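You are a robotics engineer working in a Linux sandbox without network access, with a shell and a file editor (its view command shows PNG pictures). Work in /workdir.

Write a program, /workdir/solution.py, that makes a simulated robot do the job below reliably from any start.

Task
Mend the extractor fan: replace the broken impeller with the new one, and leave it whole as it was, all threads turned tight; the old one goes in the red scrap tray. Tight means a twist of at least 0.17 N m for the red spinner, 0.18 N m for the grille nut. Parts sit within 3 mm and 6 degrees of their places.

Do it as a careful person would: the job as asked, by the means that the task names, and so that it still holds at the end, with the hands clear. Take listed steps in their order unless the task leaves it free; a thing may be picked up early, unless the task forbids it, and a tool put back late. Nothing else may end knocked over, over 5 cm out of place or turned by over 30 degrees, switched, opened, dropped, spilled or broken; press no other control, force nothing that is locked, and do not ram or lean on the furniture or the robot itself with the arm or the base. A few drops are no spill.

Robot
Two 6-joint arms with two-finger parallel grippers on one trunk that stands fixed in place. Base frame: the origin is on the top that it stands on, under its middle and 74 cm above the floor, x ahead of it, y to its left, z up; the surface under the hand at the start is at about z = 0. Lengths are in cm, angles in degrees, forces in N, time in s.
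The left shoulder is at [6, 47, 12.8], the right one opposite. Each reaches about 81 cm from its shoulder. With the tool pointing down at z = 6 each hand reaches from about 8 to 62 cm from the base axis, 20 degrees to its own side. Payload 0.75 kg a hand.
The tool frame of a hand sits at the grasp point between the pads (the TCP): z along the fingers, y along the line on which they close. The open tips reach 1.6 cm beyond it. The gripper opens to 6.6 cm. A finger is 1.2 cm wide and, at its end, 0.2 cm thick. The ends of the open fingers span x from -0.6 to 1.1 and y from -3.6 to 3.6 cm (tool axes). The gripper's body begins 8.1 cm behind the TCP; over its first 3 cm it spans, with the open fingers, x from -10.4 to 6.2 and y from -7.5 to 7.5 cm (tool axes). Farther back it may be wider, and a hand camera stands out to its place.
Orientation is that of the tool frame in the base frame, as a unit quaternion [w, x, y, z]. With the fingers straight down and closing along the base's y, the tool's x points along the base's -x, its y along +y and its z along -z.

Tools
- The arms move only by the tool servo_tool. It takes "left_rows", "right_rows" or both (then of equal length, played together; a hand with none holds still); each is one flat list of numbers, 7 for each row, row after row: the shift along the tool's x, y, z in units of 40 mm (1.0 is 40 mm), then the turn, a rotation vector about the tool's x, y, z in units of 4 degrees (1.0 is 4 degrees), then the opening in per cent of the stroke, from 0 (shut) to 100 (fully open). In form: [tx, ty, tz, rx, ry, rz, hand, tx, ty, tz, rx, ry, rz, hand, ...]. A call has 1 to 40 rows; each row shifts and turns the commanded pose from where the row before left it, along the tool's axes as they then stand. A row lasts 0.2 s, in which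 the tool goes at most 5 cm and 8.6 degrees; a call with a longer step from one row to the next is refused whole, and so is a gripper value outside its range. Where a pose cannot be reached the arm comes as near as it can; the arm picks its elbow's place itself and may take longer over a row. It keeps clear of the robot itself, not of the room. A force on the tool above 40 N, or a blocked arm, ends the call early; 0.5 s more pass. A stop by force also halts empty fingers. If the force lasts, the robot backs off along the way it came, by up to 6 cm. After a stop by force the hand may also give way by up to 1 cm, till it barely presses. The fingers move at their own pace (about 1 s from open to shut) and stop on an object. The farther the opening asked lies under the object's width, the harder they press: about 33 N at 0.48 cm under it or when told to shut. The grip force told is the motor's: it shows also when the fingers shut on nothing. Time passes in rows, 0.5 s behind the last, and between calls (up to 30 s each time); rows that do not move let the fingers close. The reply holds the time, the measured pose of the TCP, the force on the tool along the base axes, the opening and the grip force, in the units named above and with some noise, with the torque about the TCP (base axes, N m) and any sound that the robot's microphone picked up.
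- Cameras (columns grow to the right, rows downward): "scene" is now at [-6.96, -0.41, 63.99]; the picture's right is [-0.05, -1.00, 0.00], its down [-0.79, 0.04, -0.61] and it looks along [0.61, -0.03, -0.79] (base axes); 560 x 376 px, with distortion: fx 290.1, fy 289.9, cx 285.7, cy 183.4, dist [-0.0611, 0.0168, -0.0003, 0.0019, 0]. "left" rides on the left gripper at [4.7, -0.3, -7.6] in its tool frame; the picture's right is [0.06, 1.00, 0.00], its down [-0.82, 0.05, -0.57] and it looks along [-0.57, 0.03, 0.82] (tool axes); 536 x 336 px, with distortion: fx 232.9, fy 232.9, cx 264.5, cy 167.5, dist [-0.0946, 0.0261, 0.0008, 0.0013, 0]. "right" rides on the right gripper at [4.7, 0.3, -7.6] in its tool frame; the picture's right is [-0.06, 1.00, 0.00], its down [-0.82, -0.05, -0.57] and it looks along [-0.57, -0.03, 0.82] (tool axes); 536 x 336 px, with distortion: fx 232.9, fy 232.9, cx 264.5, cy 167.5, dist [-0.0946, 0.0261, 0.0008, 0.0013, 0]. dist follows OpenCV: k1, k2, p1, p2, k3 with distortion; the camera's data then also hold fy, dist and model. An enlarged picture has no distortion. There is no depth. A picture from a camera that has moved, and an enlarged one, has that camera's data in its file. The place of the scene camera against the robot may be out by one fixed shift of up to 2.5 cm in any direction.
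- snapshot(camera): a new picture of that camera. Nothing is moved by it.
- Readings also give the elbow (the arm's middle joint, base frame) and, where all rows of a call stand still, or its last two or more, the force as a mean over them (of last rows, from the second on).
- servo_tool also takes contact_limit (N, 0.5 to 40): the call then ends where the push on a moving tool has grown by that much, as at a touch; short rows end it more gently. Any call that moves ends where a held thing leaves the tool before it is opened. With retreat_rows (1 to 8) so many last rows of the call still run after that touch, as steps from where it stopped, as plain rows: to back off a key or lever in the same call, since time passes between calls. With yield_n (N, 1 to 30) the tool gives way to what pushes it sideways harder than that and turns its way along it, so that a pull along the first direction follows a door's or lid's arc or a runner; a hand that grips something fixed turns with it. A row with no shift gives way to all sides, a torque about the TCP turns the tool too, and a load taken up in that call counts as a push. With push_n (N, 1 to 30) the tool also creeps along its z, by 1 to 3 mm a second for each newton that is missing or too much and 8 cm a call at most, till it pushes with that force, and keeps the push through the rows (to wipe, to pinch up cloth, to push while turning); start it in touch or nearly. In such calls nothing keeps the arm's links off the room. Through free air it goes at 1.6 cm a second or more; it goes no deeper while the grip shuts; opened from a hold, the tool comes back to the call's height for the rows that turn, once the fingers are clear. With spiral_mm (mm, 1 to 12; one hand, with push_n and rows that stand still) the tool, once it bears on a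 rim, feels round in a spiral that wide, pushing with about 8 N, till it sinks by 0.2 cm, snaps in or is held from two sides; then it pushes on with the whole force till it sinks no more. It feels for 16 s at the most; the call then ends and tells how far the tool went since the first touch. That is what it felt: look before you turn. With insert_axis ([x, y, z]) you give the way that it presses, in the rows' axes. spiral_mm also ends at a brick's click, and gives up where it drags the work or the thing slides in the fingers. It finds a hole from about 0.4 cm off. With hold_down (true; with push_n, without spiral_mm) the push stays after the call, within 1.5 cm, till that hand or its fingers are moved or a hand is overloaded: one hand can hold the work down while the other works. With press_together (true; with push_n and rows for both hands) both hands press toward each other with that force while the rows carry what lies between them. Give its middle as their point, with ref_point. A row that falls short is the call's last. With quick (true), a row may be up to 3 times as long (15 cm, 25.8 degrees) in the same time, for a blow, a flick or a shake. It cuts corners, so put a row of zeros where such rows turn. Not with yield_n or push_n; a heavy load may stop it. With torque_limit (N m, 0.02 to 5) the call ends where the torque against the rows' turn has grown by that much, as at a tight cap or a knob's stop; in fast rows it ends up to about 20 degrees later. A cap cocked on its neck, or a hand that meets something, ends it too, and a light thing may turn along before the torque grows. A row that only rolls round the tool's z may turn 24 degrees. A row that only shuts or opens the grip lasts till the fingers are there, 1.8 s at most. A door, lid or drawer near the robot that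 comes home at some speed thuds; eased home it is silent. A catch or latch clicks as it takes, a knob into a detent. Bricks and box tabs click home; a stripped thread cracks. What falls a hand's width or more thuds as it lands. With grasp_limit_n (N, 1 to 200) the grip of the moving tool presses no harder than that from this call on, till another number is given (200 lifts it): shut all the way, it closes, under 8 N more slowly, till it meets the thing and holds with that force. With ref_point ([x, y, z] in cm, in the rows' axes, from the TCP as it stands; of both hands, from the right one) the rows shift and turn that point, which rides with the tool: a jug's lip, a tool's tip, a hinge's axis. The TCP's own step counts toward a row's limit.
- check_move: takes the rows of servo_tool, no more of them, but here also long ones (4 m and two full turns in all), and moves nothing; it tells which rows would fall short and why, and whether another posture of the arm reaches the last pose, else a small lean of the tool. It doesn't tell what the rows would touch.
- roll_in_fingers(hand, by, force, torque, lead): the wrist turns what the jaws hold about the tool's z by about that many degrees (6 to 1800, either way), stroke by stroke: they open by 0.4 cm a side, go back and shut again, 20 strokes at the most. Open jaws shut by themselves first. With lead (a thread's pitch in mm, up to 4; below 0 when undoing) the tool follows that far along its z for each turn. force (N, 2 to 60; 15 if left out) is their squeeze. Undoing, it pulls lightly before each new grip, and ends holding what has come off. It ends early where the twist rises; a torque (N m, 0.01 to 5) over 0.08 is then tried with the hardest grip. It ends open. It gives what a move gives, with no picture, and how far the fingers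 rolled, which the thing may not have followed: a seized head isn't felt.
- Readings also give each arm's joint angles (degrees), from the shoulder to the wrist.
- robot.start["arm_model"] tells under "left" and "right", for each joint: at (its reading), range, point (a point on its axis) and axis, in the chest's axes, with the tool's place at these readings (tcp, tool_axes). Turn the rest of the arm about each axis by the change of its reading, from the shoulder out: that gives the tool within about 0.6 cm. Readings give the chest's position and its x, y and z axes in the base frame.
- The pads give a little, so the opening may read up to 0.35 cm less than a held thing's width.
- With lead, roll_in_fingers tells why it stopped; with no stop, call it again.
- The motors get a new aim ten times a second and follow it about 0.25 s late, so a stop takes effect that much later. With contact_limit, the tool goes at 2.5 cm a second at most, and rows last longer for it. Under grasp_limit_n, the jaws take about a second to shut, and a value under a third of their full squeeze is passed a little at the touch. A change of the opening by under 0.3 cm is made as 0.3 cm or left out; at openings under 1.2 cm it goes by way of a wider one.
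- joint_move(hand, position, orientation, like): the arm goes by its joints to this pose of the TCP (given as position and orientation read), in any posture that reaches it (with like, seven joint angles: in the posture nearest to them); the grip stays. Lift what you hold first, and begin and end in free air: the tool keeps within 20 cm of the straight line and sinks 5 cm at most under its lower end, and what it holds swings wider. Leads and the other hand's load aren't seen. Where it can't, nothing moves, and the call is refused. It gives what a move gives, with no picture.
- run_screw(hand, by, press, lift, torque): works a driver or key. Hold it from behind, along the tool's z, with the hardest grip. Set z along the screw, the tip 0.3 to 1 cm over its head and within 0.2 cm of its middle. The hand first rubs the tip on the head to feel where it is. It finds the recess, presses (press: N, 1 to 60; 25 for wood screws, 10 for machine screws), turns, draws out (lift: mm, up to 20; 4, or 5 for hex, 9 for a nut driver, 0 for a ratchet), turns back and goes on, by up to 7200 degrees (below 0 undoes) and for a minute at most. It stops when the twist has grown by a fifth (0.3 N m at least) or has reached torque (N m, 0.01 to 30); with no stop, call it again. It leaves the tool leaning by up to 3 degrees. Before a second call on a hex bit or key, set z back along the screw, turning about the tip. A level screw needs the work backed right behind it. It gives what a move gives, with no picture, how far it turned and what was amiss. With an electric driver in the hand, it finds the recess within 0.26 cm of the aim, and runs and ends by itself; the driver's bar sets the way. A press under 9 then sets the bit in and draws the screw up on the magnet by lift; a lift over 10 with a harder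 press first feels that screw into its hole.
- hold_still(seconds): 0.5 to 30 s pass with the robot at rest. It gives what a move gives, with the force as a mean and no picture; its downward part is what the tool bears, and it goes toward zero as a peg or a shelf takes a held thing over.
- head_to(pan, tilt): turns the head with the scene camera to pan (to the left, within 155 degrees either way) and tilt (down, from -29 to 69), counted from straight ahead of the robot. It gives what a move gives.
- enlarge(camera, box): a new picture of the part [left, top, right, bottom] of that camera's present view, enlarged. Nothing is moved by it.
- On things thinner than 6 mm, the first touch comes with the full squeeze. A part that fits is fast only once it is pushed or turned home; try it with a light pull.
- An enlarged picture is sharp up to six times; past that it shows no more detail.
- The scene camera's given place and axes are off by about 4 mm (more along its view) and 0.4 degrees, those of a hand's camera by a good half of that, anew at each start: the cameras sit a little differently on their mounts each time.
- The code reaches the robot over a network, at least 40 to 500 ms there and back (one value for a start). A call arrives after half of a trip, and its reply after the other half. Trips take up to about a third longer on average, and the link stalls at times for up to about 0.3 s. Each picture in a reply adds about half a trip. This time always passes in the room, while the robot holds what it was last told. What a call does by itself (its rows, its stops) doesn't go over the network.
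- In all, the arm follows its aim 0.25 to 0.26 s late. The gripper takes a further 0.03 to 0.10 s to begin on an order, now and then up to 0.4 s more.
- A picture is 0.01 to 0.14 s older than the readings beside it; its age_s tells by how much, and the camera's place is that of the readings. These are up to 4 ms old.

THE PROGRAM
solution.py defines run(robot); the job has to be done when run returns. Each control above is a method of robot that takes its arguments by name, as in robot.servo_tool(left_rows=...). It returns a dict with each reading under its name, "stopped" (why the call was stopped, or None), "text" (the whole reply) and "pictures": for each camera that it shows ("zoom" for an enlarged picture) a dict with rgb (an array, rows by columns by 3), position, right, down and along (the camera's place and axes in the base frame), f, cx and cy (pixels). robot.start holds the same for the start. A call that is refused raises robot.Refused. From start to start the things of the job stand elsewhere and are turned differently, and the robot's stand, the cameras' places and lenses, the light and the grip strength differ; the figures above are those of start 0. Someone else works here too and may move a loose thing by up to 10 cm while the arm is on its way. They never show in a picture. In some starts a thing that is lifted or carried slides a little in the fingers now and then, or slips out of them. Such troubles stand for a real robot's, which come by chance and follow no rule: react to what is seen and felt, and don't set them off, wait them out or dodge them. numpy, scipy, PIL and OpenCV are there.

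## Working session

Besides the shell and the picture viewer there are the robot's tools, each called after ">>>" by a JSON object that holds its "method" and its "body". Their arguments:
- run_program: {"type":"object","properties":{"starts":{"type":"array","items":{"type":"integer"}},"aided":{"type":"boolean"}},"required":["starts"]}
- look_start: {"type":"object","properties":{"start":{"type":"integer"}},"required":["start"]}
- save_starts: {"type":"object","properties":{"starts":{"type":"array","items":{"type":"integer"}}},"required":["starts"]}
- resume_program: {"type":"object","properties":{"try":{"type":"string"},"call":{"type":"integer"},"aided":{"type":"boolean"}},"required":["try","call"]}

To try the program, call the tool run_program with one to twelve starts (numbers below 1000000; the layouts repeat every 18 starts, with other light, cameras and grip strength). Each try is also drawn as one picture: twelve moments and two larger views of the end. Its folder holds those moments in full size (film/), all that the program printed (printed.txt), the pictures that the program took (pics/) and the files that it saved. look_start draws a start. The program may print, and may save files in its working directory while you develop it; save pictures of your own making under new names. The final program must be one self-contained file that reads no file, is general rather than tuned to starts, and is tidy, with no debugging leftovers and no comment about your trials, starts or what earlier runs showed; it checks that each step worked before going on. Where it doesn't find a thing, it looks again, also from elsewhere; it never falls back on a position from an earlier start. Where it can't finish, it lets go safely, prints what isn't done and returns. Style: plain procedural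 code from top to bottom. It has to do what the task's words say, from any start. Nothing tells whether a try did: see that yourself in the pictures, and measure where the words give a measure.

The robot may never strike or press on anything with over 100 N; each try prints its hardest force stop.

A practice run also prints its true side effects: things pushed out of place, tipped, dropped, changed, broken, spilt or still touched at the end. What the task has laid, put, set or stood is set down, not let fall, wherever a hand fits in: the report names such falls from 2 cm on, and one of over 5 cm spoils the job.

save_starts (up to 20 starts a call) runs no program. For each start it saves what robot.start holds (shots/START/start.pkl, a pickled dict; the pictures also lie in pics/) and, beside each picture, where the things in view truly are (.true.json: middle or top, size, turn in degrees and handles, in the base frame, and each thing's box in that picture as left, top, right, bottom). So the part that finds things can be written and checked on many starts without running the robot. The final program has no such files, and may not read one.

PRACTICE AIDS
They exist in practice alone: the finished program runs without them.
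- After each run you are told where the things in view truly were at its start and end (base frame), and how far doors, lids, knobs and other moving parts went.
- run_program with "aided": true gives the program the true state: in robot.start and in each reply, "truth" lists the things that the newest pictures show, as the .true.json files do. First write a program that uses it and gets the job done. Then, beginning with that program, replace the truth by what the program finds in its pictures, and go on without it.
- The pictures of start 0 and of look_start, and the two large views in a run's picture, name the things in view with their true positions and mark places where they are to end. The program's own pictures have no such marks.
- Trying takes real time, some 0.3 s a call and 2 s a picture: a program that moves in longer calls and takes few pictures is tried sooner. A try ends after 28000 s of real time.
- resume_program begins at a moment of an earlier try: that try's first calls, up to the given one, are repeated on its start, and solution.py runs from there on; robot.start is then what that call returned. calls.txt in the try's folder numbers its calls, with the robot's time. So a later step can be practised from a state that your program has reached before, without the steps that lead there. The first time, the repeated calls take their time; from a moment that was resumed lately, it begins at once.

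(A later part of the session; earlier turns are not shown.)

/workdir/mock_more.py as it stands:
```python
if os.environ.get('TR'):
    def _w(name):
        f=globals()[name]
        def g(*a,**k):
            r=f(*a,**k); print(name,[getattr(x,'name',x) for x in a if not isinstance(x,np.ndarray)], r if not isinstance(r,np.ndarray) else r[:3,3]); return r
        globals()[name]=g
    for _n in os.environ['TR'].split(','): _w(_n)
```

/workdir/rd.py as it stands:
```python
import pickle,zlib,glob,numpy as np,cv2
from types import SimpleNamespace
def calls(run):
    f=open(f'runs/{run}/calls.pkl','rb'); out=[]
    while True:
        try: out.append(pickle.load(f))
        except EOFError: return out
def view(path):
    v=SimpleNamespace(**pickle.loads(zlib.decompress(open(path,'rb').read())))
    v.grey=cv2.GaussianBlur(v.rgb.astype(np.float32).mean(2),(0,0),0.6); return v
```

```bash
cd /workdir && cat parts/g_handle.py parts/h_threads.py parts/i_run.py parts/z_main.py
```

```text
# ---------------------------------------------------------------- finding things

def solid(thing):
    return np.vstack([thing.kind.outline, thing.kind.outline + thing.kind.height * UP])


def view_past(camera):
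    """A picture in which the other hand, and what the hands hold, are marked as hidden."""
    view = look(camera)
    for hand in HANDS:
        M, held = inv(view.pose) @ tool(hand), S.arm[hand].held
        hulls = [] if hand == camera else finger_hulls(gap(hand)) + [np.vstack(BODY)]
        hulls += [apply(held.grasp, solid(held))] if held else []
        hide(view, M, [hull for hull in hulls if apply(M, hull)[:, 2].min() > 2])
    return view


def overlook(hand, target, distance):
    """Pictures of a place from one side after another."""
    for turn, more in ((30, 0), (110, 3), (-50, 3), (30, 10)):
        T = viewpoint(hand, target, turn, distance + more)
        if T is not None:
            travel(hand, T, None if S.arm[hand].held else STROKE)
            yield view_past(hand)


def find_fan(hand):
    """Measures the fan from above, and gives that picture.  If it is gone, the head looks for it."""
    for _ in range(2):
        for view in overlook(hand, apply(fan(), [0, 0, 9]), 21):
            fit = seek_fan(view)
            if fit:
                note_fan(fit)
                return view
        clear_view()
        half = 87 if S.grille.seated else 42
        note_fan(survey(fan_kind(), 0, yaw_of(fan()) + np.arange(-half, half + 1, 3))[1])
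    raise Trouble('the fan is not to be found')


def see_fan(hand):
    """Measures the fan from where the hand is.  None if it is not where it was."""
    return track_fan(view_past(hand), tool(hand)[:3, 3])


def fan_from_head():
    """Where the head sees the fan, which it can do while a wide thing blocks the hand's view."""
    fit = seek_fan(closer(look('scene'), apply(fan(), [0, 0, 7]), 19))
    return fit and fit.pose


def clear_view():
    for hand in HANDS:
        travel(hand, down((24, 46 * SIDE[hand], 30), 0))


def spy(view, thing, reach, middle=None, close=False):
    """Looks in a picture for a loose thing, and notes its place.  Only a close picture tells its height."""
    kind, pose = thing.kind, thing.pose
    for other in S.parts:
        if other is not thing and other.kind is kind:
            hide(view, inv(view.pose) @ place(other), [solid(other)])
    yaws = [0] if kind.round else yaw_of(pose) + (np.arange(-9, 10, 3) if reach < 3 else np.arange(-90, 90, 3))
    fit = search(view, kind, pose[:3, 3] if middle is None else middle, reach, yaws, (1, 1, 0.2, 1, 1, 6))
    if fit is None:
        return False
    found, ray = fit.pose[:3, 3], apply(fit.pose, kind.height * UP) - view.pose[:3, 3]
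    z = found[2] if close else ground(thing, found)
    if abs(z - found[2]) > 2:
        return False
    thing.pose = level(*(found + ray * (z - found[2]) / ray[2]), yaw_of(fit.pose))
    return True


def find(hand, thing):
    """Looks for a loose thing where it was, then round about, then all over the table."""
    for view in overlook(hand, apply(thing.pose, thing.kind.height * UP), 23):
        if spy(view, thing, 2.5) or spy(view, thing, 14):
            return
    clear_view()
    tiles = [np.array([x, y, 0.3]) for x in (2, 20, 38) for y in (-28, 0, 28)]
    for middle in sorted(tiles, key=lambda tile: np.linalg.norm(tile - thing.pose[:3, 3])):
        note(S.robot.head_to(pan=float(heading(middle + [30, 0, 0])), tilt=66))
        if spy(closer(look('scene'), middle, 14), thing, 17, middle):
            return
    raise Trouble('the %s is not to be found' % thing.name)


def sight(hand, thing):
    """Measures a thing from close by, before it is gripped."""
    if thing.seated:
        return see_fan(hand) is not None
    view = look(hand)
    if thing.kind.round:
        view = closer(view, apply(thing.pose, thing.kind.height * UP), 3)
    return spy(view, thing, 1.5, close=True)


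def check_hold(hand):
    """Measures how the held thing sits in the fingers.  False if it has slid out of sight or far askew."""
    thing = S.arm[hand].held
    kind = thing.kind
    view = look(hand)
    if kind.round:
        view = closer(view, apply(tool(hand) @ thing.grasp, kind.height * UP * 0.7), 0.9 * kind.width)
    view.pose = lens(hand)
    tilt = 0.5 if kind.round else 3.0
    fits = [match(view, kind, thing.grasp, (0.5, 0.5, 0.15, tilt, tilt, 4), slack) for slack in (0.15, 0.4)]
    fit = max(fits, key=lambda fit: fit.share)
    if fit.share > kind.enough:
        thing.grasp = fit.pose
    return fit.share > kind.enough and tilt_of(fit.pose) < 8


def see_stud(hand, thing):
    """The pose of a knob's seat, measured past the held knob; None if the fan is not where it was.
    The grille has play on its studs, so a nut's stud is measured by itself."""
    view = view_past(hand)
    if track_fan(view, apply(fan(), thing.seat[:3, 3])) is None:
        return None
    seat = fan() @ thing.seat
    if thing.kind is NUT:
        stud = closer(view, apply(seat, 1.2 * UP), 1.5)
    return seat


# ---------------------------------------------------------------- taking and putting

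def shut(hand, thing):
    stay(hand, 0, 5)
    return abs(gap(hand) - thing.kind.width) < 0.4


def lose(hand):
    """Notes that the held thing has fallen: back onto its seat, or onto what lies under the hand."""
    thing, S.arm[hand].held = S.arm[hand].held, None
    T = tool(hand) @ thing.grasp
    thing.held, thing.rise = False, thing.kind.travel
    thing.pose = level(*T[:2, 3], min(BOARD_TOP, ground(thing, T[:3, 3])), yaw_of(T))
    thing.seated = np.linalg.norm((T - fan() @ thing.seat)[:2, 3]) < 1
    raise Dropped('the %s has slipped out of the fingers' % thing.name)


def release(hand, thing):
    """Takes the load off, opens, and rises clear of the thing."""
    arm = S.arm[hand]
    arm.aim, arm.held, thing.held = arm.q.copy(), None, False
    stay(hand)
    stay(hand, opening_for(thing), 4)
    move(hand, within_reach(hand, raised(tool(hand), 3.0)), step=0.6)


def reach_round(hand, thing):
    """Brings the open fingers round a thing.  False if it was not where it had been seen."""
    if not thing.seated:
        find(hand, thing)
    elif thing is S.filter:
        if not measure_filter(hand):
            return False
    else:
        find_fan(hand)
    if thing.seated and abs(wrap(yaw_of(place(thing)) - easy_yaw(hand, fan()))) > 90:
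        thing.seat = thing.seat @ level(0, 0, 0, 180)           # all parts look the same after half a turn
    goal = tool_for(hand, thing, place(thing))
    if goal is None:
        return False
    travel(hand, raised(goal, 3.0), opening_for(thing))
    if not sight(hand, thing):
        return False
    goal = down(apply(place(thing), thing.kind.grip * UP), yaw_of(goal if thing.kind.round else place(thing)))
    settle(hand, raised(goal, 2.2), 0.12, 0.3, 4)
    if sink(hand, goal) > 0.45:
        move(hand, raised(goal, 3.0), step=0.6)
        return False
    settle(hand, goal, 0.08, 0.15, 4)
    return True


def measure_filter(hand):
    """Notes how the filter is turned in the fan."""
    view = find_fan(hand)
    fit = search(view, FILTER, place(S.filter)[:3, 3], 0.4, yaw_of(place(S.filter)) + np.arange(-90, 90, 3))
    if fit:
        S.filter.seat = level(*S.filter.seat[:3, 3], yaw_of(inv(fan()) @ fit.pose))
    return fit is not None


def take(hand, thing):
    """Grips a thing and draws it straight up, off whatever it sits on."""
    if not reach_round(hand, thing):
        return False
    if not (unscrew(hand, thing) if thing.seated and thing.kind.travel else shut(hand, thing)):
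        release(hand, thing)
        return False
    T, pose = tool(hand), place(thing)
    thing.grasp = inv(T) @ (level(*pose[:3, 3], yaw_of(T)) if thing.kind.round else pose)
    thing.grasp[1, 3] = 0
    height = 1.5 + thing.seated * (3.5 if thing is S.grille else thing.kind.entry)
    S.arm[hand].held, thing.held, thing.seated, thing.pose = thing, True, False, pose
    move(hand, within_reach(hand, raised(T, height)), step=0.35)
    return True


def set_down(hand, thing, pose):
    """Sets the held thing down on a level place.  False if something was in the way."""
    goal = tool_for(hand, thing, pose, thing.grasp)
    if goal is None:
        return False
    travel(hand, raised(goal, 2.5))
    check_hold(hand)
    goal = level(*pose[:3, 3], yaw_of(goal @ thing.grasp)) @ inv(thing.grasp)
    move(hand, within_reach(hand, raised(goal, 2.1)), step=0.6)
    if sink(hand, raised(goal, -1.4)) > 2.6:
        return False
    T = tool(hand) @ thing.grasp
    thing.pose = level(*T[:3, 3], yaw_of(T))
    release(hand, thing)
    return True


def over_seat(hand, thing):
    """Takes the held thing to above its seat, and gives that seat's pose; None if it cannot be trusted."""
    wide = thing.kind.radius > 2
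    if np.linalg.norm((tool(hand) - fan() @ thing.seat)[:2, 3]) > 3:
        move(hand, aloft(hand, tool(hand)))
        seen = fan_from_head() if wide else None
        if seen is not None and np.abs(miss(seen, fan()) / [1.5, 1.5, 9, 9, 9, 8]).max() > 1:
            return None
    goal = tool_for(hand, thing, raised(fan() @ thing.seat, thing.kind.travel), thing.grasp)
    if goal is None:
        return None
    goal = raised(goal, 11.6 - thing.seat[2, 3]) if wide else raised(goal, 3) @ frame((-1.3, 0, 0))
    if np.linalg.norm((tool(hand) - goal)[:2, 3]) > 3:
        travel(hand, goal)
    elif not wide:
        move(hand, within_reach(hand, goal))
    return fan() @ thing.seat if wide else see_stud(hand, thing)


def mount(hand, thing):
    """Lowers the held thing onto its stud, shaft or ring.  False if it would not go on."""
    kind = thing.kind
    for shift in ((0, 0), (0, 0), (0.14, 0), (-0.14, 0), (0, 0.14), (0, -0.14)):
        seat = over_seat(hand, thing)
        if seat is None or not check_hold(hand):
            return False
        if kind.round:
            seat = level(*seat[:3, 3], yaw_of(tool(hand) @ thing.grasp))
        goal = frame(shift + (kind.travel,)) @ seat @ inv(thing.grasp)
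        move(hand, within_reach(hand, raised(goal, kind.entry + 1.6)), step=0.8)
        hover(hand, raised(goal, kind.entry + 0.25))
        if sink(hand, raised(goal, -0.2)) < 0.48:
            thing.seated, thing.tight, thing.rise = True, False, kind.travel
            release(hand, thing)
            return True
        move(hand, within_reach(hand, raised(goal, kind.entry + 1.5)), step=0.4)
    return False


def carry(thing, target=None):
    """Brings a thing to the level place that target() gives, or else onto its seat in the fan.
    Where no hand can do that alone, the thing goes by way of a place between the arms."""
    for _ in range(8):
        end = target() if target else fan() @ thing.seat
        takers, putters = [[hand for hand in (S.main, S.helper) if tool_for(hand, thing, pose) is not None] or [S.main]
                           for pose in (place(thing), end)]
        hand = next((hand for hand in takers if hand in putters), takers[0])
        rest(OTHER[hand])
        if hand in putters and not target and thing.kind.radius > 2:
            find_fan(hand)
        try:
            if not take(hand, thing):
                continue
            if hand in putters and (set_down(hand, thing, target()) if target else mount(hand, thing)):
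                return hand
            if not set_down(hand, thing, free_spot(thing, [hand] if hand in putters else HANDS)):
                raise Trouble('the %s cannot be set down' % thing.name)
        except Dropped:
            continue
    raise Trouble('the %s could not be brought to its place' % thing.name)


# ---------------------------------------------------------------- the threads

LEAD = 0.1 / 360            # cm for each degree
SWEEP = 310.0               # the wrist's longest stroke
TIGHT = 0.29                # N m, the twist that is aimed at
TIGHT_ENOUGH = 0.22         # N m, what will do where the fingers slip before that
HOLD_DOWN = 12.0            # N, enough to keep the loose fan from turning


def turn_fan(goal, shift, turn):
    """Turns the closed fan by its handle, as it stands, till it is within shift and turn of goal."""
    hand = S.main
    rest(S.helper)
    find_fan(hand)
    for attempt in range(5):
        error = miss(goal, fan())
        if max(np.linalg.norm(error[:2]) / shift, abs(error[5]) / turn) < max(1, attempt - 1):
            return
        if reach_round(hand, S.grille) and shut(hand, S.grille):
            grasp = inv(fan()) @ tool(hand)
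            move(hand, goal @ grasp)
            turned = tool(hand) @ inv(grasp)
            S.x[SLOT['fan']] = *turned[:2, 3], yaw_of(turned)
        release(hand, S.grille)
        find_fan(hand)
    raise Trouble('the fan cannot be turned')


def face(thing):
    """Turns the fan so that a nut is on the main hand's side."""
    if thing.kind is NUT:
        turn_fan(level(*S.home[:2, 3], 0, 0 if thing.seat[1, 3] * SIDE[S.main] > 0 else 180), 1.5, 6)


def steadying_pose():
    """The helper's shut fingers on the grille, leaning back past the other nut and out of the main hand's way.
    They come from the nearer side of that nut, unless the wrist would be nearly straight there."""
    hand, options = S.helper, []
    for side in (-1, 1):
        spot = apply(level(*fan()[:3, 3], wrap(yaw_of(fan()), 180)), [2.5 * side, 2.5 * SIDE[hand], 9.75])
        away = unit([-0.36 * side, -SIDE[hand], 0])
        R = rot(50 * np.cross(away, UP)) @ down(spot, heading(away) + 90 * SIDE[hand])[:3, :3]
        options.append(within_reach(hand, frame(spot - TIP * R[:, 2], R)))
    q = posture(hand, options[0])
    return options[int(q is None or q[4] < 20)]


def steady(thing):
    """While a nut is turned hard, the helper holds the fan down."""
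    if thing.kind is NUT:
        goal = steadying_pose()
        travel(S.helper, raised(goal, 3.5), 0)
        settle(S.helper, raised(goal, 1.3), 0.2, 0.3, 3)
        sink(S.helper, raised(goal, -1.0))
        press(S.helper, HOLD_DOWN)


def unsteady(thing):
    if thing.kind is NUT:
        stay(S.helper)
        move(S.helper, within_reach(S.helper, raised(tool(S.helper), 3.5)), step=0.7)
        rest(S.helper)


def wrist(hand):
    """The wrist's roll, clockwise."""
    return -SIDE[hand] * S.arm[hand].command[5]


def roll_to(hand, angle):
    roll(hand, angle - wrist(hand))


def see_knob(hand, thing):
    """Measures a knob on its thread, and the fan about it.  Gives its place and how high it stands over its seat."""
    view = view_past(hand)
    fit = search(view, thing.kind, place(thing)[:3, 3], 1.2, spread=(1, 1, 0.2, 0.1, 0.1, 6), keep=3)
    if fit is None:
        return None, None
    S.x[SLOT['fan']][:2] += miss(fit.pose, place(thing))[:2]
    housing = track_fan(view, fit.pose[:3, 3])
    return fit.pose[:3, 3], miss(fit.pose, (housing.pose if housing else fan()) @ thing.seat)[2]


def grip_knob(hand, thing, push=0.0):
    """Grips a knob on its thread, with the wrist's axis on the thread's, and leans on it."""
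    at, _ = see_knob(hand, thing)
    if at is None:
        return False
    settle(hand, down((at[0], at[1], place(thing)[2, 3] + thing.kind.grip), yaw_of(tool(hand))), 0.07, 0.15, 4)
    return shut(hand, thing) and (not push or press(hand, push))


def ungrip(hand, thing):
    stay(hand, opening_for(thing), 3)


def loosen(hand, thing):
    """The first half turn, with the fan held down.  Short strokes keep the hand's motor away from the helper."""
    for stroke in range(2):
        roll_to(hand, 45 - 110 * SIDE[hand])
        if stroke == 0:
            steady(thing)
        thing.tight = not (grip_knob(hand, thing, thing.kind.push) and roll(hand, -95, rate=6))
        ungrip(hand, thing)
        if thing.tight:
            break
        thing.rise += 95 * LEAD
    unsteady(thing)


def comes_off(hand, thing):
    """Tries whether the gripped knob can be lifted without the fan."""
    T, seat = tool(hand), thing.seat[:3, 3]
    move(hand, raised(T, 1.0), step=0.25)
    fit = track_fan(view_past(hand), apply(fan(), seat))
    if fit and apply(fit.pose, seat)[2] - seat[2] < 0.35:
        thing.rise += tool(hand)[2, 3] - T[2, 3]
        return True
    sink(hand, T)
    return False


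def unscrew(hand, thing):
    """Begins with the open fingers round the knob, and ends holding it, clear of its thread."""
    if thing.tight:
        loosen(hand, thing)
    for _ in range(0 if thing.tight else 14):
        roll_to(hand, SWEEP / 2)
        if not grip_knob(hand, thing):
            return False
        roll(hand, -SWEEP)
        thing.rise += SWEEP * LEAD
        free, thing.rise = thing.rise > thing.kind.travel + 0.02, min(thing.rise, thing.kind.travel)
        if free and comes_off(hand, thing):
            return True
        ungrip(hand, thing)
    return False


def run_down(hand, thing):
    """Turns a knob down its thread to just short of its seat, where the loose fan would begin to turn along.
    False if the thread doesn't take."""
    while thing.rise > 80 * LEAD:
        by = min(SWEEP, thing.rise / LEAD - 70)
        roll_to(hand, -SWEEP / 2)
        if not grip_knob(hand, thing, max(3.0, thing.kind.push)):
            return False
        before = wrist(hand)
        free = roll(hand, by, rate=16, torque_limit=0.15)
        thing.rise -= (wrist(hand) - before) * LEAD
        ungrip(hand, thing)
        if not free and thing.rise < 250 * LEAD:
            break
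        if not free and wrist(hand) - before < 60:
            return False
    at, height = see_knob(hand, thing)
    if at is not None and height > 0.42:
        thing.rise = thing.kind.travel
    return thing.rise < thing.kind.travel


def felt_twist(hand, by):
    roll(hand, by, rate=3.1, pause=2)
    return S.now[hand + '_moment'][2]


def twist_stroke(hand, thing, idle):
    """Turns the gripped knob on in small steps till it is tight.  Gives the greatest twist beyond the idle one."""
    felt, most = [], 0.0
    while most < TIGHT and len(felt) * thing.kind.notch < 100 and gap(hand) > thing.kind.width - 0.3:
        felt.append(felt_twist(hand, thing.kind.notch) - idle)
        most = max(most, sum(felt[-3:]) / 3)
    return most


def tighten(hand, thing):
    """Tightens a knob with the fan held down.  The wrist's own friction is felt first, with open fingers."""
    begin, twists = -50 - 110 * SIDE[hand], []
    roll_to(hand, begin)
    steady(thing)
    idle = np.mean([felt_twist(hand, 9) for _ in range(9)][1:]) + 0.003 * thing.kind.push
    while len(twists) < 9 and max(twists, default=0) < TIGHT and sum(np.greater(twists, TIGHT_ENOUGH)) < 4:
        roll_to(hand, begin)
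        twists.append(twist_stroke(hand, thing, idle) if grip_knob(hand, thing, thing.kind.push) else 0.0)
        ungrip(hand, thing)
    unsteady(thing)
    thing.rise, thing.tight = 0.0, True
    return max(twists) > TIGHT_ENOUGH


def screw_on(hand, thing):
    """Screws a knob tight that rests on its thread."""
    for stage in (run_down, tighten):
        if stage is tighten:
            face(thing)
        if not any(reach_round(hand, thing) for _ in range(3)):
            return False
        done = stage(hand, thing)
        release(hand, thing)
        if not done:
            return False
    return True


# ---------------------------------------------------------------- the job

def part(name, kind, seat, pose=None):
    """A thing of the job.  Its seat is its pose in the fan's frame; pose counts while it lies elsewhere."""
    return SimpleNamespace(name=name, kind=kind, seat=seat, pose=pose, seated=pose is None, held=False, tight=True,
                           rise=0.0, spot=None)


def get_ready(robot):
    """Calibrates arms and cameras on the fan, finds the other things, and plans where the parts will lie."""
    S.robot = robot
    setup_calibration()
    setup_arms(robot.start)
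    S.nuts = [part('grille nut', NUT, level(0, y, 9.6, 0)) for y in (6.4, -6.4)]
    S.grille = part('grille', GRILLE, level(0, 0, 7.2, 0))
    S.filter = part('filter', FILTER, level(0, 0, 7.2, 90))
    S.spinner = part('spinner', SPINNER, level(0, 0, 5.5, 0))
    S.old = part('broken impeller', OLD_IMPELLER, level(0, 0, 2.9, 0))
    for hand in HANDS:
        rest(hand)
    absorb_fan(*survey(CLOSED_FAN, 0, range(-90, 90, 4), (1, 1, 1.5, 0.5, 0.5, 6)))
    for hand in HANDS:
        calibrate(hand)
        rest(hand)
    view = closer(look('scene'), apply(fan(), [0, 0, 8]), 13)
    fit = fit_fan(view, 3, 3, (1, 1, 1, 0.5, 0.5, 3))
    if fit:
        absorb_fan(view, fit, moved=False)
    S.home = fan()
    S.board = surveyed(BOARD, 0, np.arange(-30, 30.1, 1.5))
    S.tray = part('scrap tray', TRAY, None, surveyed(TRAY, BOARD_TOP, range(-45, 45, 5)))
    S.new = part('new impeller', NEW_IMPELLER, S.old.seat, surveyed(NEW_IMPELLER, BOARD_TOP, [0]))
    S.parts = [S.old, S.new, S.grille, S.filter, *S.nuts, S.spinner]
    S.main = 'left' if S.tray.pose[1, 3] < S.home[1, 3] else 'right'
    S.helper = OTHER[S.main]
    plan_spots()


def plan_spots():
    if tool_for(S.helper, S.old, place(S.old)) is None:
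        S.old.spot = free_spot(S.old, HANDS)
    for thing in S.parts[2:]:
        thing.spot = free_spot(thing, [S.main])


def remove(thing):
    face(thing)
    carry(thing, lambda: free_spot(thing, [S.main]))


def tray_floor():
    spy(look('scene'), S.tray, 14)
    return level(*S.tray.pose[:2, 3], TRAY_FLOOR, 0)


def scrap(thing):
    for _ in range(3):
        hand = carry(thing, tray_floor)
        find(hand, S.tray)
        find(hand, thing)
        if np.abs((inv(S.tray.pose) @ thing.pose)[:2, 3]).max() < 2:
            return
    raise Trouble('the %s is not in the tray' % thing.name)


def install(thing):
    for _ in range(3):
        face(thing)
        hand = carry(thing)
        if not thing.kind.travel or screw_on(hand, thing):
            return
    raise Trouble('the %s is not in its place' % thing.name)


def steps():
    order = sorted(S.nuts, key=lambda nut: -SIDE[S.main] * place(nut)[1, 3]) + [S.grille, S.filter, S.spinner]
    return [(remove, thing) for thing in order] + [(scrap, S.old), (install, S.new)] + [(install, thing) for thing in order[::-1]]


def let_go():
    """Puts down what a hand still holds, and takes both hands away."""
    for hand in HANDS:
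        try:
            thing = S.arm[hand].held
            if thing is None:
                stay(hand, gap(hand) + 1.4, 4)
            else:
                set_down(hand, thing, free_spot(thing, [hand]))
            rest(hand)
        except (Trouble, S.robot.Refused) as trouble:
            print('The %s hand could not get clear: %s' % (hand, trouble))


def persist(step, *arguments):
    """Does a step; after a mishap it lets go and begins that step anew."""
    for last in (False, False, True):
        try:
            return step(*arguments)
        except (Trouble, S.robot.Refused) as trouble:
            print('Mishap: %s' % trouble)
            let_go()
            if last:
                raise Trouble(trouble)


def finish():
    turn_fan(S.home, 0.3, 2)
    for hand in HANDS:
        rest(hand)


def run(robot):
    left = None
    try:
        persist(get_ready, robot)
        left = steps()
        while left:
            persist(*left[0])
            del left[0]
        persist(finish)
    except Trouble as trouble:
        undone = ['%s the %s' % (step.__name__, thing.name) for step, thing in left or []] + ['turn the fan back']
        print('Stopped: %s.  Not done: %s.' % (trouble, 'the whole job' if left is None else ', '.join(undone)))
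```

```bash
cd /workdir && cat dev/harness.py dev/go.py && cat lib.py | head -120 && cat st.py | head -80 && cat vm.py
```

```text
# ================= dev harness
import pickle, os, zlib, time as _time, traceback, sys as _sys
np.set_printoptions(suppress=True, linewidth=250, precision=2)
LOG = open('log.txt', 'w')
def log(*a): print(getattr(S.robot, 'n', 0), *a, file=LOG, flush=True)
class Rec:
    def __init__(s, robot): s.r = robot; s.start = robot.start; s.Refused = robot.Refused; s.n = 0; s.log = open('calls.pkl', 'wb'); s.txt = open('mycalls.txt', 'w'); s.truth = robot.start.get('truth')
    def __getattr__(s, name):
        def f(**k):
            r = getattr(s.r, name)(**k); s.n += 1
            if r.get('truth'): s.truth = r['truth']
            pickle.dump((s.n, name, k, {a: b for a, b in r.items() if a != 'pictures'}), s.log); s.log.flush()
            extra = [l for l in r['text'].split('\n') if l and not l.startswith(('left_', 'right_', 'chest', 'head', 'clock', 'left joints', 'right joints', 'taken'))]
            h = 'left' if 'left_rows' in k else 'right'
            print(s.n, name, r.get('clock'), {a: (len(b) // 7 if 'rows' in a else b) for a, b in k.items()}, r.get(h + '_position', ''), r.get(h + '_wrist_force', ''), r.get(h + '_moment', ''), r.get(h + '_finger_gap', ''), r['stopped'] or '', extra or '', _sys._getframe(2).f_code.co_name, file=s.txt, flush=True)
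            if name == 'servo_tool' and (r['stopped'] or extra): log('  !!', r['stopped'], extra)
            return r
        return f
def checkpoint(name):
    d = {k: v for k, v in vars(S).items() if k != 'robot'}
    kinds = [(t, t.kind) for t in S.parts + [S.tray]]
    for t, _ in kinds: t.kind = None
    pickle.dump(d, open('ck_%s.pkl' % name, 'wb'))
    for t, k in kinds: t.kind = k
    log('CK', name, S.now['clock'], round(_time.time() - T0))
def restore(path):
    d = pickle.load(open(path, 'rb')); vars(S).update(d)
    for t in S.parts + [S.tray]:
        t.kind = {'grille nut': NUT, 'grille': GRILLE, 'filter': FILTER, 'spinner': SPINNER, 'broken impeller': OLD_IMPELLER, 'new impeller': NEW_IMPELLER, 'scrap tray': TRAY}[t.name]
T0 = _time.time()
_mv = make_view
def make_view(camera, picture):
    v = _mv(camera, picture)
    v.n = S.robot.n
    os.makedirs('views', exist_ok=True)
    d = {k: a for k, a in vars(v).items() if k not in ('images',)}
    d['x'] = S.x.copy(); d['truth'] = S.robot.truth
    if camera != 'scene':
        d['mount'] = S.arm[camera].mount; d['grasp'] = S.arm[camera].held and S.arm[camera].held.grasp
    open('views/%04d_%s.pkz' % (v.n, camera), 'wb').write(zlib.compress(pickle.dumps(d), 1))
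    return v
TN = {'grille nut': 'grille nut', 'grille': 'fan grille', 'filter': 'dust filter', 'spinner': 'spinner', 'broken impeller': 'broken imp', 'new impeller': 'new imp', 'scrap tray': 'scrap'}
def truth(name, near=None):
    c = [o for o in S.robot.truth or [] if TN.get(name, name) in o['name'] and 'centre' in o]
    if near is not None: c.sort(key=lambda o: np.linalg.norm(np.array(o['centre'][:2]) - near[:2]))
    return c[0] if c else None
def tt(name, near=None):
    o = truth(name, near)
    return 'T[%s %s z%s y%s t%s]' % (name[:4], o['centre'][:2], o['foot_top_z'][0], o['yaw'], o['tilt']) if o else ''
def r2(a): return np.round(a, 2).tolist()
def P6(T): return r2(np.r_[T[:3, 3], yaw_of(T), tilt_of(T)])
def watch(name, after):
    f = globals()[name]
    def g(*a, **k):
        r = f(*a, **k)
        try: log(name, after(r, *a, **k))
        except Exception as e: log(name, 'LOGFAIL', repr(e))
        return r
    g.__name__ = name; globals()[name] = g
fanlog = lambda r, v, *a, **k: (v.camera, v.n, r and (r2([r.share, r.seen]), r2(miss(r.pose, S.lastfan)), r2(P6(r.pose)[:2] + P6(r.pose)[3:4])), tt('housing'))
for _n in ('seek_fan', 'track_fan'):
    watch(_n, fanlog)
    def _w(f):
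        def g(*a): S.lastfan = fan(); return f(*a)
        return g
    globals()[_n] = _w(globals()[_n])
watch('absorb_fingers', lambda r, h, v: r2(S.x[SLOT[h]]))
watch('surveyed', lambda r, *a: P6(r))
watch('spy', lambda r, v, t, reach, *a, **k: (v.n, t.name, reach, r, P6(t.pose), tt(t.name, t.pose[:3, 3])))
watch('check_hold', lambda r, h: (r, r2(untwist(down((0, 0, 0), 0) @ S.arm[h].held.grasp)), gap(h), tt(S.arm[h].held.name, tool(h)[:3, 3]), P6(tool(h) @ S.arm[h].held.grasp)))
watch('settle', lambda r, h, g, *a: (r, r2(miss(g, tool(h)))))
watch('hover', lambda r, h, g: r2(miss(g, tool(h))))
watch('sink', lambda r, h, g: (r2([0, r]), P6(tool(h)), r2(miss(g, tool(h))[:2]), S.now[h + '_wrist_force']))
watch('shut', lambda r, h, t: (r, gap(h)))
watch('press', lambda r, h, f: (r, P6(tool(h)), S.now[h + '_wrist_force']))
watch('see_knob', lambda r, h, t: (r[1] and r2(r[1]), r2(t.rise), r[1] and r2(r[0] - tool(h)[:3, 3]), tt(t.name, place(t)[:3, 3])))
watch('see_stud', lambda r, h, t: r is not None and r2((inv(fan() @ t.seat) @ r)[:3, 3]))
watch('felt_twist', lambda r, h, by: (r, r2(wrist(h)), r2(S.arm[h].command[5] - S.arm[h].q[5])))
watch('twist_stroke', lambda r, h, t, idle: (r2([r, idle]), gap(h), tt(t.name, place(t)[:3, 3])))
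watch('free_spot', lambda r, t, h: (t.name, P6(r)))
for _n in ('comes_off', 'reach_round', 'take', 'mount', 'set_down', 'run_down', 'tighten', 'unscrew'):
    watch(_n, lambda r, h, t, *a: (h, t.name, r, tt(t.name, tool(h)[:3, 3])))
_lg = let_go
def let_go():
    log('LETGO', traceback.format_exc()[-900:].replace('\n', '|')); look('scene'); _lg()
_lose = lose
def lose(hand):
    t = S.arm[hand].held; log('DROPPED', t.name, P6(tool(hand)), gap(hand), tt(t.name, tool(hand)[:3, 3])); look('scene'); look(hand); _lose(hand)
def dev_run(robot, ck=None, n=0, stop=99):
    robot = Rec(robot)
    try:
        if ck:
            S.robot = robot; robot.n = n; restore(ck); note(robot.start)
        else:
            get_ready(robot); S.todo = [(s.__name__, t) for s, t in steps()]; S.k = 0; checkpoint('00')
        while S.k < min(stop, len(S.todo)):
            name, thing = S.todo[S.k]; log('=====', S.k, name, thing.name)
            persist(globals()[name], thing); S.k += 1; checkpoint('%02d' % S.k)
        if S.k == len(S.todo):
            log('=====', 12, 'finish'); persist(finish)
            look('scene'); print('FINISHED', S.now['clock'], 'real', round(_time.time() - T0))
    except Exception:
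        log(traceback.format_exc()); print(traceback.format_exc()[-300:]); look('scene'); look('left'); look('right')
def run(robot): dev_run(robot)
import glob, pickle
exec(''.join(open(f).read() for f in sorted(glob.glob('/workdir/parts/*.py'))))
from rd import calls, view as rdview
from PIL import Image, ImageDraw
np.set_printoptions(suppress=True, linewidth=200, precision=2)
def ck(path): vars(S).update(pickle.load(open(path,'rb')))
def V(run,n):
    v=rdview(glob.glob(f'/workdir/runs/{run}/views/{n:04d}_*.pkz')[0]); v.pose=camera_pose(v,S.x); return v
def topview(v,T,z,half,res=0.02,gamma=1.0):
    u=np.arange(-half,half,res)+res/2
    X,Y=np.meshgrid(-u,-u,indexing='ij')
    uv=project(v,apply(T,np.stack([X,Y,np.full_like(X,z)],-1)))
    im=sample(v.rgb,uv,cv2.INTER_CUBIC)
    return (255*(im/255.)**gamma).astype(np.uint8)
def grid(im,half,res=0.02,step=1):
    im=im.copy(); n=im.shape[0]
    for k in np.arange(-int(half),int(half)+1,step):
        p=int(round((half-k)/res))
        if 0<=p<n:
            for q in np.arange(-int(half),int(half)+1,step):
                r=int(round((half-q)/res)); cv2.drawMarker(im,(p,r),(255,0,0) if (k or q) else (0,255,0),cv2.MARKER_CROSS,7,1)
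    return im
def show(ims,cols,path='/workdir/tmp/a.png'):
    h=max(i.shape[0] for i in ims); w=max(i.shape[1] for i in ims)
    W=np.zeros((h*((len(ims)+cols-1)//cols),w*cols,3),np.uint8)
    for k,i in enumerate(ims): W[(k//cols)*h:(k//cols)*h+i.shape[0],(k%cols)*w:(k%cols)*w+i.shape[1]]=i if i.ndim==3 else i[...,None]
    Image.fromarray(W).save(path)
def dots(v,uv,good=None,sc=2,gamma=1.0,box=None):
    im=cv2.resize((255*(v.rgb/255.)**gamma).astype(np.uint8),None,fx=sc,fy=sc,interpolation=cv2.INTER_CUBIC)
    for k,p in enumerate(np.reshape(uv,(-1,2))):
        c=(0,255,0) if good is None or good[k] else (255,0,0)
        cv2.circle(im,(int(round(((p[0]+.5)*sc-.5)*16)),int(round(((p[1]+.5)*sc-.5)*16))),14,c,-1,cv2.LINE_AA,4)
    if box is not None: im=im[int(box[1]*sc):int(box[3]*sc),int(box[0]*sc):int(box[2]*sc)]
    return im
def V2(run,n):
    """an old-format view with its own calibration"""
    v=rdview(glob.glob(f'/workdir/runs/{run}/views/{n:04d}_*.pkz')[0]); S.x=v.x.copy(); v.images={}
    if v.camera!='scene' and hasattr(v,'mount'): S.arm[v.camera].mount=v.mount
    v.pose=camera_pose(v,S.x); return v
def tr(v,name): return [o for o in v.truth if name in o['name'] and 'centre' in o]
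def FAN(): return level(S.x[30],S.x[31],0,S.x[32])
def TOOL(v): return forward(v.camera,v.q+offsets(v.camera))[0]
def V3(run,n):
    v=rdview(glob.glob(f'/workdir/runs/{run}/views/{n:04d}_*.pkz')[0]); S.x=v.x.copy(); v.images={}
    if v.camera!='scene': S.arm[v.camera].mount=v.mount
    return v
def start(s): st=pickle.load(open(f'/workdir/shots/{s%18}/start.pkl','rb')); setup_calibration(); setup_arms(st)
def CK(run,k):
    vars(S).update(pickle.load(open(f'/workdir/runs/{run}/ck_{k:02d}.pkl','rb')))
    for t in S.parts + [S.tray]:
        t.kind = {'grille nut': NUT, 'grille': GRILLE, 'filter': FILTER, 'spinner': SPINNER, 'broken impeller': OLD_IMPELLER, 'new impeller': NEW_IMPELLER, 'scrap tray': TRAY}[t.name]
# st.py run from to : compact story of a run (steps from..to); optional call range
import sys,re,ast
run,a,b=sys.argv[1],int(sys.argv[2]),int(sys.argv[3]); k=-1; out=[]
lo,hi=(int(sys.argv[4]),int(sys.argv[5])) if len(sys.argv)>4 else (0,99999)
for l in open(f'runs/{run}/log.txt'):
    l=l.replace('np.','').replace('float64','').rstrip(); w=l.split()
    if '=====' in l: k=int(w[2]); out.append('\n'+l+'\n') if a<=k<=b else 0; continue
    if not a<=k<=b or len(w)<2 or not w[0].isdigit() or not lo<=int(w[0])<=hi: continue
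    n,f=w[0],w[1]; T=re.findall(r"T\[\w+ \[(.*?)\] z(\S+) y(\S+) t(\d+)",l); T=' T(%s z%s y%s t%s)'%(T[0][0].replace(' ',''),T[0][1],T[0][2].replace('.0',''),T[0][3]) if T else ''
    nums=re.findall(r'-?\d+\.?\d*',l.split(f,1)[1].split("T[")[0])
    if f in('seek_fan','track_fan'):
        if 'None' in l: out.append(f'{n}:{f[:4]}-NONE{T}')
        else:
            m=[float(x) for x in nums[3:9]]
            if max(abs(m[0]),abs(m[1]))>.35 or abs(m[5])>2.5 or float(nums[1])<.8: out.append(f"{n}:{f[:4]}{'R' if 'right' in l else 'S' if 'scene' in l else ''}({nums[1]}|{m[0]},{m[1]},{m[5]})")
    elif f=='settle':
        if 'False' in l and max(abs(float(x)) for x in nums[:2])>.15: out.append(f'{n}:unsettled({",".join(nums[:3])})')
    elif f=='hover': out.append(f'{n}:hover({",".join(nums[:3])})')
    elif f=='see_knob': out.append(f"{n}:knob({'NONE'+T if 'None' in l else nums[0]+'/'+nums[1]})")
    elif f=='see_stud': out.append(f"{n}:stud({','.join(nums[:2])})")
    elif f=='felt_twist': pass
    elif f=='twist_stroke': out.append(f"{n}:TW({nums[0]} idle{nums[1]} gap{nums[2]})")
    elif f=='!!':
        if 'as much as' not in l: out.append(f"{n}:STOP[{'torque' if 'torque grew' in l else l[12:90]}]")
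    elif f=='shut': out.append(f'{n}:shut({nums[0]})') if 'False' in l else 0
    elif f=='press': out.append(f'press({nums[-1]})') if float(nums[-1])>17 else 0
    elif f=='sink':
        if float(nums[1])>.2: out.append(f'{n}:sink({nums[1]} d{nums[7]},{nums[8]} F{nums[-1]})')
    elif f=='spy': out.append(f"{n}:spy({nums[1]},{'ok' if 'True' in l else 'NO'} {nums[2]},{nums[3]},{nums[4]}){T if nums[1]=='1.5' or 'True' not in l else ''}")
    elif f=='check_hold': out.append(f"{n}:hold({'ok' if 'True' in l else 'NO'} {','.join(nums[:5])} gap{nums[6]})")
    elif f in ('reach_round','unscrew','comes_off') and 'True' in l: pass
    elif f=='free_spot': out.append(f'spot({nums[0]},{nums[1]})')
    elif f=='LETGO': out.append(f"{n}:LETGO[{l.split('|')[-2][-70:]}]\n")
    elif f=='DROPPED': out.append(l+'\n')
    elif f=='CK': pass
    else: out.append(f"{n}:{f.upper()}{'-FAIL' if 'False' in l else ''}{T}\n" if T or 'False' in l or 'True' in l else l+'\n')
print(' '.join(out))
# vm.py run cols scale n1 n2 ... | a-b : montage of saved views
import sys,glob
from rd import *
from PIL import Image, ImageDraw
run=sys.argv[1]; cols=int(sys.argv[2]); sc=float(sys.argv[3])
fs=sorted(glob.glob(f'runs/{run}/views/*.pkz')); sel=[]
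for a in sys.argv[4:]:
    lo,hi=(a.split('-')*2)[:2]
    sel+=[f for f in fs if int(lo)<=int(f.split('/')[-1][:4])<=int(hi)]
w,h=int(560*sc),int(376*sc)
if all('scene' not in f for f in sel): w,h=int(536*sc),int(336*sc)
W=Image.new('RGB',(w*cols,h*((len(sel)+cols-1)//cols)))
for k,f in enumerate(sel):
    im=Image.fromarray(view(f).rgb); im=im.resize((int(im.width*sc),int(im.height*sc)),Image.LANCZOS)
    d=ImageDraw.Draw(im); d.rectangle([0,0,70,11],fill='black'); d.text((2,0),f.split('/')[-1][:-4],fill='yellow')
    W.paste(im,((k%cols)*w,(k//cols)*h))
W.save('tmp/a.png')
```

```bash
cd /workdir && ls runs/ | tail -20; ls runs/022_start2 | head -30; cat mock.py | head -150
```

```text
018_start14
018_start5
019_start0
019_start14
019_start5
019_start7
020_start0
020_start1
020_start14
020_start7
021_start2
021_start7
022_start12
022_start2
022_start3
022_start4
022_start5
022_start6
022_start8
022_start9
calls.pkl
calls.txt
ck_00.pkl
ck_01.pkl
ck_02.pkl
film
film.png
log.txt
mycalls.txt
pics
printed.txt
solution.py
views
"""offline kinematic mock: python3 mock.py 0 1 2 ..."""
import sys, json, traceback, glob, pickle
exec(''.join(open(f).read() for f in sorted(glob.glob('/workdir/parts/*.py'))))
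np.set_printoptions(suppress=True, linewidth=200, precision=1)
NS = SimpleNamespace
class Refused(Exception): pass
def stack():
    f = sys._getframe(3); out = []
    while f and f.f_code.co_name not in ('one', 'run'): out.append(f.f_code.co_name); f = f.f_back
    return '<'.join(o for o in out if o not in ('follow', 'move', 'play'))
HULL = np.vstack([np.mgrid[x0:x1:5j, -y:y:7j, z0:z1:3j].reshape(3, -1).T for x0, x1, y, z0, z1 in ((-3, 3, 7.5, -11, -8), (-10.4, -3, 2.3, -13, -8), (3, 6.2, 2.3, -10, -6.8), (-3.5, 3.5, 3.5, -22, -11))])
class Mock:
    Refused = Refused
    def __init__(s, st): s.start = st; s.t = 0; s.n = 0; s.worst = {}; s.tq = 0; s.wound = 0
    def init(s):
        s.q = {h: S.arm[h].q.copy() for h in HANDS}; s.c = {h: S.arm[h].q.copy() for h in HANDS}; s.g = {h: 6.6 for h in HANDS}
    def low(s, key, v, at=''):
        if v < s.worst.get(key, (99,))[0]: s.worst[key] = (round(float(v), 1), stack() + str(at))
    def reply(s, stopped=None):
        r = dict(stopped=stopped, text='', clock=s.t)
        for h in HANDS:
            T = forward(h, s.q[h])[0]; x, y, z, w = Rotation.from_matrix(T[:3, :3]).as_quat()
            r.update({h + '_position': T[:3, 3], h + '_orientation': [w, x, y, z], h + '_joint angles': np.insert(s.q[h], 2, 0), h + '_finger_gap': s.g[h], h + '_moment': [0, 0, s.tq], h + '_wrist_force': [0, 0, 0]})
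        return r
    def head_to(s, **k): return s.reply()
    def servo_tool(s, **k):
        if not hasattr(s, 'q'): s.init()
        h = 'left' if 'left_rows' in k else 'right'; rows = np.reshape(k[h + '_rows'], (-1, 7)); s.n += 1; s.t += 0.9
        T = forward(h, s.c[h])[0]; hm = height_map() if hasattr(S, 'parts') and (len(rows) > 2 or 'contact_limit' in k) and np.abs(rows[:, :3]).max() > 0.02 else None
        for r in rows:
            s.t += 0.2
            if np.linalg.norm(r[:3]) * 4 > 5 or np.linalg.norm(r[3:6]) * 4 > (24 if np.abs(r[:5]).max() < 1e-4 else 8.6): raise Refused('step')
            T = T @ twist(4 * r[:6]); q = inverse(h, T, s.c[h])
            if q is None or np.any(q < S.arm[h].limits[:, 0]) or np.any(q > S.arm[h].limits[:, 1]): raise Exception('OUT OF REACH %s %s %s' % (h, T[:3, 3], q))
            s.c[h] = q; s.q[h] = np.clip(s.q[h], q - STICTION, q + STICTION)
            U = forward(h, s.q[h] + offsets(h))[0]; s.low('j5', abs(q[4]))
            want = r[6] * 6.6 / 100
            near = [t for t in getattr(S, 'parts', []) if t is S.arm[h].held or np.linalg.norm(apply(place(t), t.kind.grip * UP) - U[:3, 3]) < 0.9]
            gripping = near and want < near[0].kind.width
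            s.g[h] = near[0].kind.width if gripping else want
            s.tq = s.tq + 0.01 * abs(r[5]) * 4 if gripping else 0
            P = apply(U, HULL); s.low('pole', np.linalg.norm(P[:, :2], axis=1).min() - 2.5)
            O = apply(forward(OTHER[h], s.q[OTHER[h]] + offsets(OTHER[h]))[0], HULL); s.low('hands', np.linalg.norm(P[:, None] - O[None], axis=2).min())
            if hm is not None:
                d = P[:, 2] - hm[tuple(cells(P).T)]; s.low('body', d.min(), (h, P[d.argmin()], HULL[d.argmin()], fan()[:2, 3]))
                t = S.arm[h].held
                if t is not None and 'sink' not in stack() and 'take' not in stack() and 'settle' not in stack():
                    B = apply(U @ t.grasp, t.kind.outline); s.low('held', (B[:, 2] - hm[tuple(cells(B).T)]).min())
            if 'contact_limit' in k and hm is not None:
                t = S.arm[h].held
                if t is not None and 'set_down' in stack():
                    p = (U @ t.grasp)[:3, 3]; floor = hm[tuple(cells(p))]
                    if p[2] < (1.1 if floor == np.float32(2.9) else floor) + 0.08: s.c[h] = s.q[h].copy(); return s.reply('contact')
                if 'steady' in stack() and U[2, 3] < 10.75: s.c[h] = s.q[h].copy(); return s.reply('contact')
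        return s.reply()
def one(n):
    st = pickle.load(open(f'/workdir/shots/{n}/start.pkl', 'rb')); vars(S).clear()
    T = json.load(open(glob.glob(f'/workdir/shots/{n}/pics/*scene.true.json')[0])); T = T if isinstance(T, list) else T.get('things', T.get('truth'))
    def g(name, z):
        o = [o for o in T if name in o['name'] and 'centre' in o][0]; return level(*o['centre'][:2], z, o['yaw'] + 90)
    G = globals(); rng = np.random.default_rng(n + int(SEED))
    def dummy(camera, *a): return NS(camera=camera, pose=frame((0, 0, 50)), hidden=None)
    def absorb_(view, fit, moved=True):
        if fit.pose[0, 3] and not S.x[30]:
            S.x[30:] = *fit.pose[:2, 3], yaw_of(fit.pose)
            for h in HANDS: S.x[SLOT[h]][:6] = rng.normal(size=6) * [1.2, .5, .5, 2, 2, 2]
    perfect = lambda pose: NS(pose=pose, share=1.0, seen=1.0)
    G.update(look=dummy, view_past=dummy, closer=lambda v, *a: v, absorb_fan=absorb_, absorb_fingers=lambda *a: 0, fit_fan=lambda *a, **k: perfect(fan()),
             survey=lambda *a: (None, perfect(g('housing', 0))), surveyed=lambda k, z, y: g({id(BOARD): 'board', id(TRAY): 'scrap', id(NEW_IMPELLER): 'new imp'}[id(k)], z),
             spy=lambda *a, **k: True, match=lambda v, k, pose, *a: perfect(pose), refine=lambda v, k, pose, *a: perfect(pose), search=lambda v, k, mid, reach, yaws=(0,), *a, **kw: perfect(level(*mid, yaws[len(yaws) // 2])))
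    G['press'] = lambda *a: True
    exec(open('/workdir/mock_more.py').read(), G)
    m = Mock(st)
    try:
        get_ready(m)
        for step, thing in steps(): step(thing)
        turn_fan(S.home, .3, 2); [rest(h) for h in HANDS]; res = 'ok'
    except Exception as e: res = repr(e) + ' ' + '>'.join(f.name for f in traceback.extract_tb(e.__traceback__))
    return '%d %s calls %d t %d %s' % (n, res, m.n, m.t, ' '.join('%s=%s%s' % (k, v[0], '(%s)' % v[1] if v[0] < {'j5': 12, 'pole': 2, 'hands': 2.5, 'body': 0.7, 'held': 0.5}[k] else '') for k, v in m.worst.items()))
import os
SEED = os.environ.get('SEED', 0)
if __name__ == '__main__':
    from multiprocessing import Pool
    for r in Pool(os.cpu_count()).imap(one, [int(a) for a in sys.argv[1:]] or range(18)): print(r)
```

```bash
cd /workdir && sed -n '250,270p' runs/022_start2/mycalls.txt | cut -c1-260; python3 vm.py 022_start2 2 1.0 240-270; ls runs/022_start2/views | awk -F_ '$1>235 && $1<272' | tr '\n' ' '
```

```text
250 servo_tool 457.4 {'left_rows': 7} [7.67, 27.64, 4.82] [-0.9, 0.2, -4.2] [-0.04, -0.05, 0.0] 3.78   follow
251 servo_tool 461.9 {'left_rows': 19} [32.33, 13.46, 21.03] [-4.6, 4.8, -3.7] [0.01, -0.1, -0.06] 6.57   follow
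252 snapshot None {'camera': 'left'}       view_past
253 servo_tool 464.3 {'left_rows': 7} [33.91, 12.24, 14.35] [0.7, -1.4, 3.0] [0.0, 0.08, -0.04] 3.16   follow
254 snapshot None {'camera': 'left'}       view_past
255 servo_tool 465.7 {'left_rows': 2} [33.87, 12.29, 13.9] [2.3, -3.4, 2.0] [0.05, 0.04, 0.03] 3.16   follow
256 servo_tool 467.6 {'left_rows': 6, 'contact_limit': 10} [33.87, 12.5, 12.96] [-0.2, 0.0, 1.1] [-0.07, 0.01, 0.04] 3.16   follow
257 servo_tool 469.4 {'left_rows': 6, 'contact_limit': 10} [33.83, 12.46, 12.15] [0.7, -1.2, 2.3] [0.08, 0.04, 0.01] 3.16   follow
258 servo_tool 471.1 {'left_rows': 5, 'contact_limit': 10} [33.83, 12.43, 11.53] [1.2, -0.7, 2.6] [0.05, -0.02, -0.04] 3.16   follow
259 servo_tool 472.1 {'left_rows': 2} [33.84, 12.4, 11.4] [6.1, -6.1, 2.0] [-0.05, 0.08, -0.03] 3.16   follow
260 servo_tool 473.1 {'left_rows': 2} [33.95, 12.3, 11.43] [0.6, -0.3, -2.2] [-0.01, -0.04, -0.03] 3.16   follow
261 servo_tool 474.1 {'left_rows': 2} [33.86, 12.4, 11.69] [2.5, -2.9, -2.1] [-0.02, -0.09, -0.08] 3.16   follow
262 servo_tool 475.8 {'left_rows': 5} [33.84, 12.36, 11.71] [-0.3, 1.9, 0.2] [0.01, -0.12, -0.02] 1.71   stay
263 servo_tool 479.6 {'left_rows': 16} [33.81, 12.24, 16.69] [0.1, 0.5, -4.1] [-0.05, -0.06, 0.06] 1.71   follow
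264 servo_tool 482.1 {'left_rows': 18} [21.55, 13.63, 17.92] [0.2, -1.1, 0.2] [0.05, 0.06, 0.0] 0.0 stopped in row 7 (left hand): the held thing left the tool; the commanded pose is now the measured one ['stopped in row 7 (left hand): the held thing left the t
265 snapshot None {'camera': 'scene'}       lose
266 snapshot None {'camera': 'left'}       lose
267 servo_tool 485.7 {'left_rows': 9} [19.86, 15.41, 17.49] [2.7, -5.3, 0.4] [0.03, 0.03, 0.07] 6.6   follow
268 snapshot None {'camera': 'left'}       view_past
269 servo_tool 490.0 {'left_rows': 15} [18.87, 11.75, 20.29] [-1.7, 5.7, -2.5] [-0.07, -0.05, -0.05] 6.6   follow
270 snapshot None {'camera': 'left'}       view_past
0237_left.pkz 0241_left.pkz 0242_left.pkz 0252_left.pkz 0254_left.pkz 0265_scene.pkz 0266_left.pkz 0268_left.pkz 0270_left.pkz 
```

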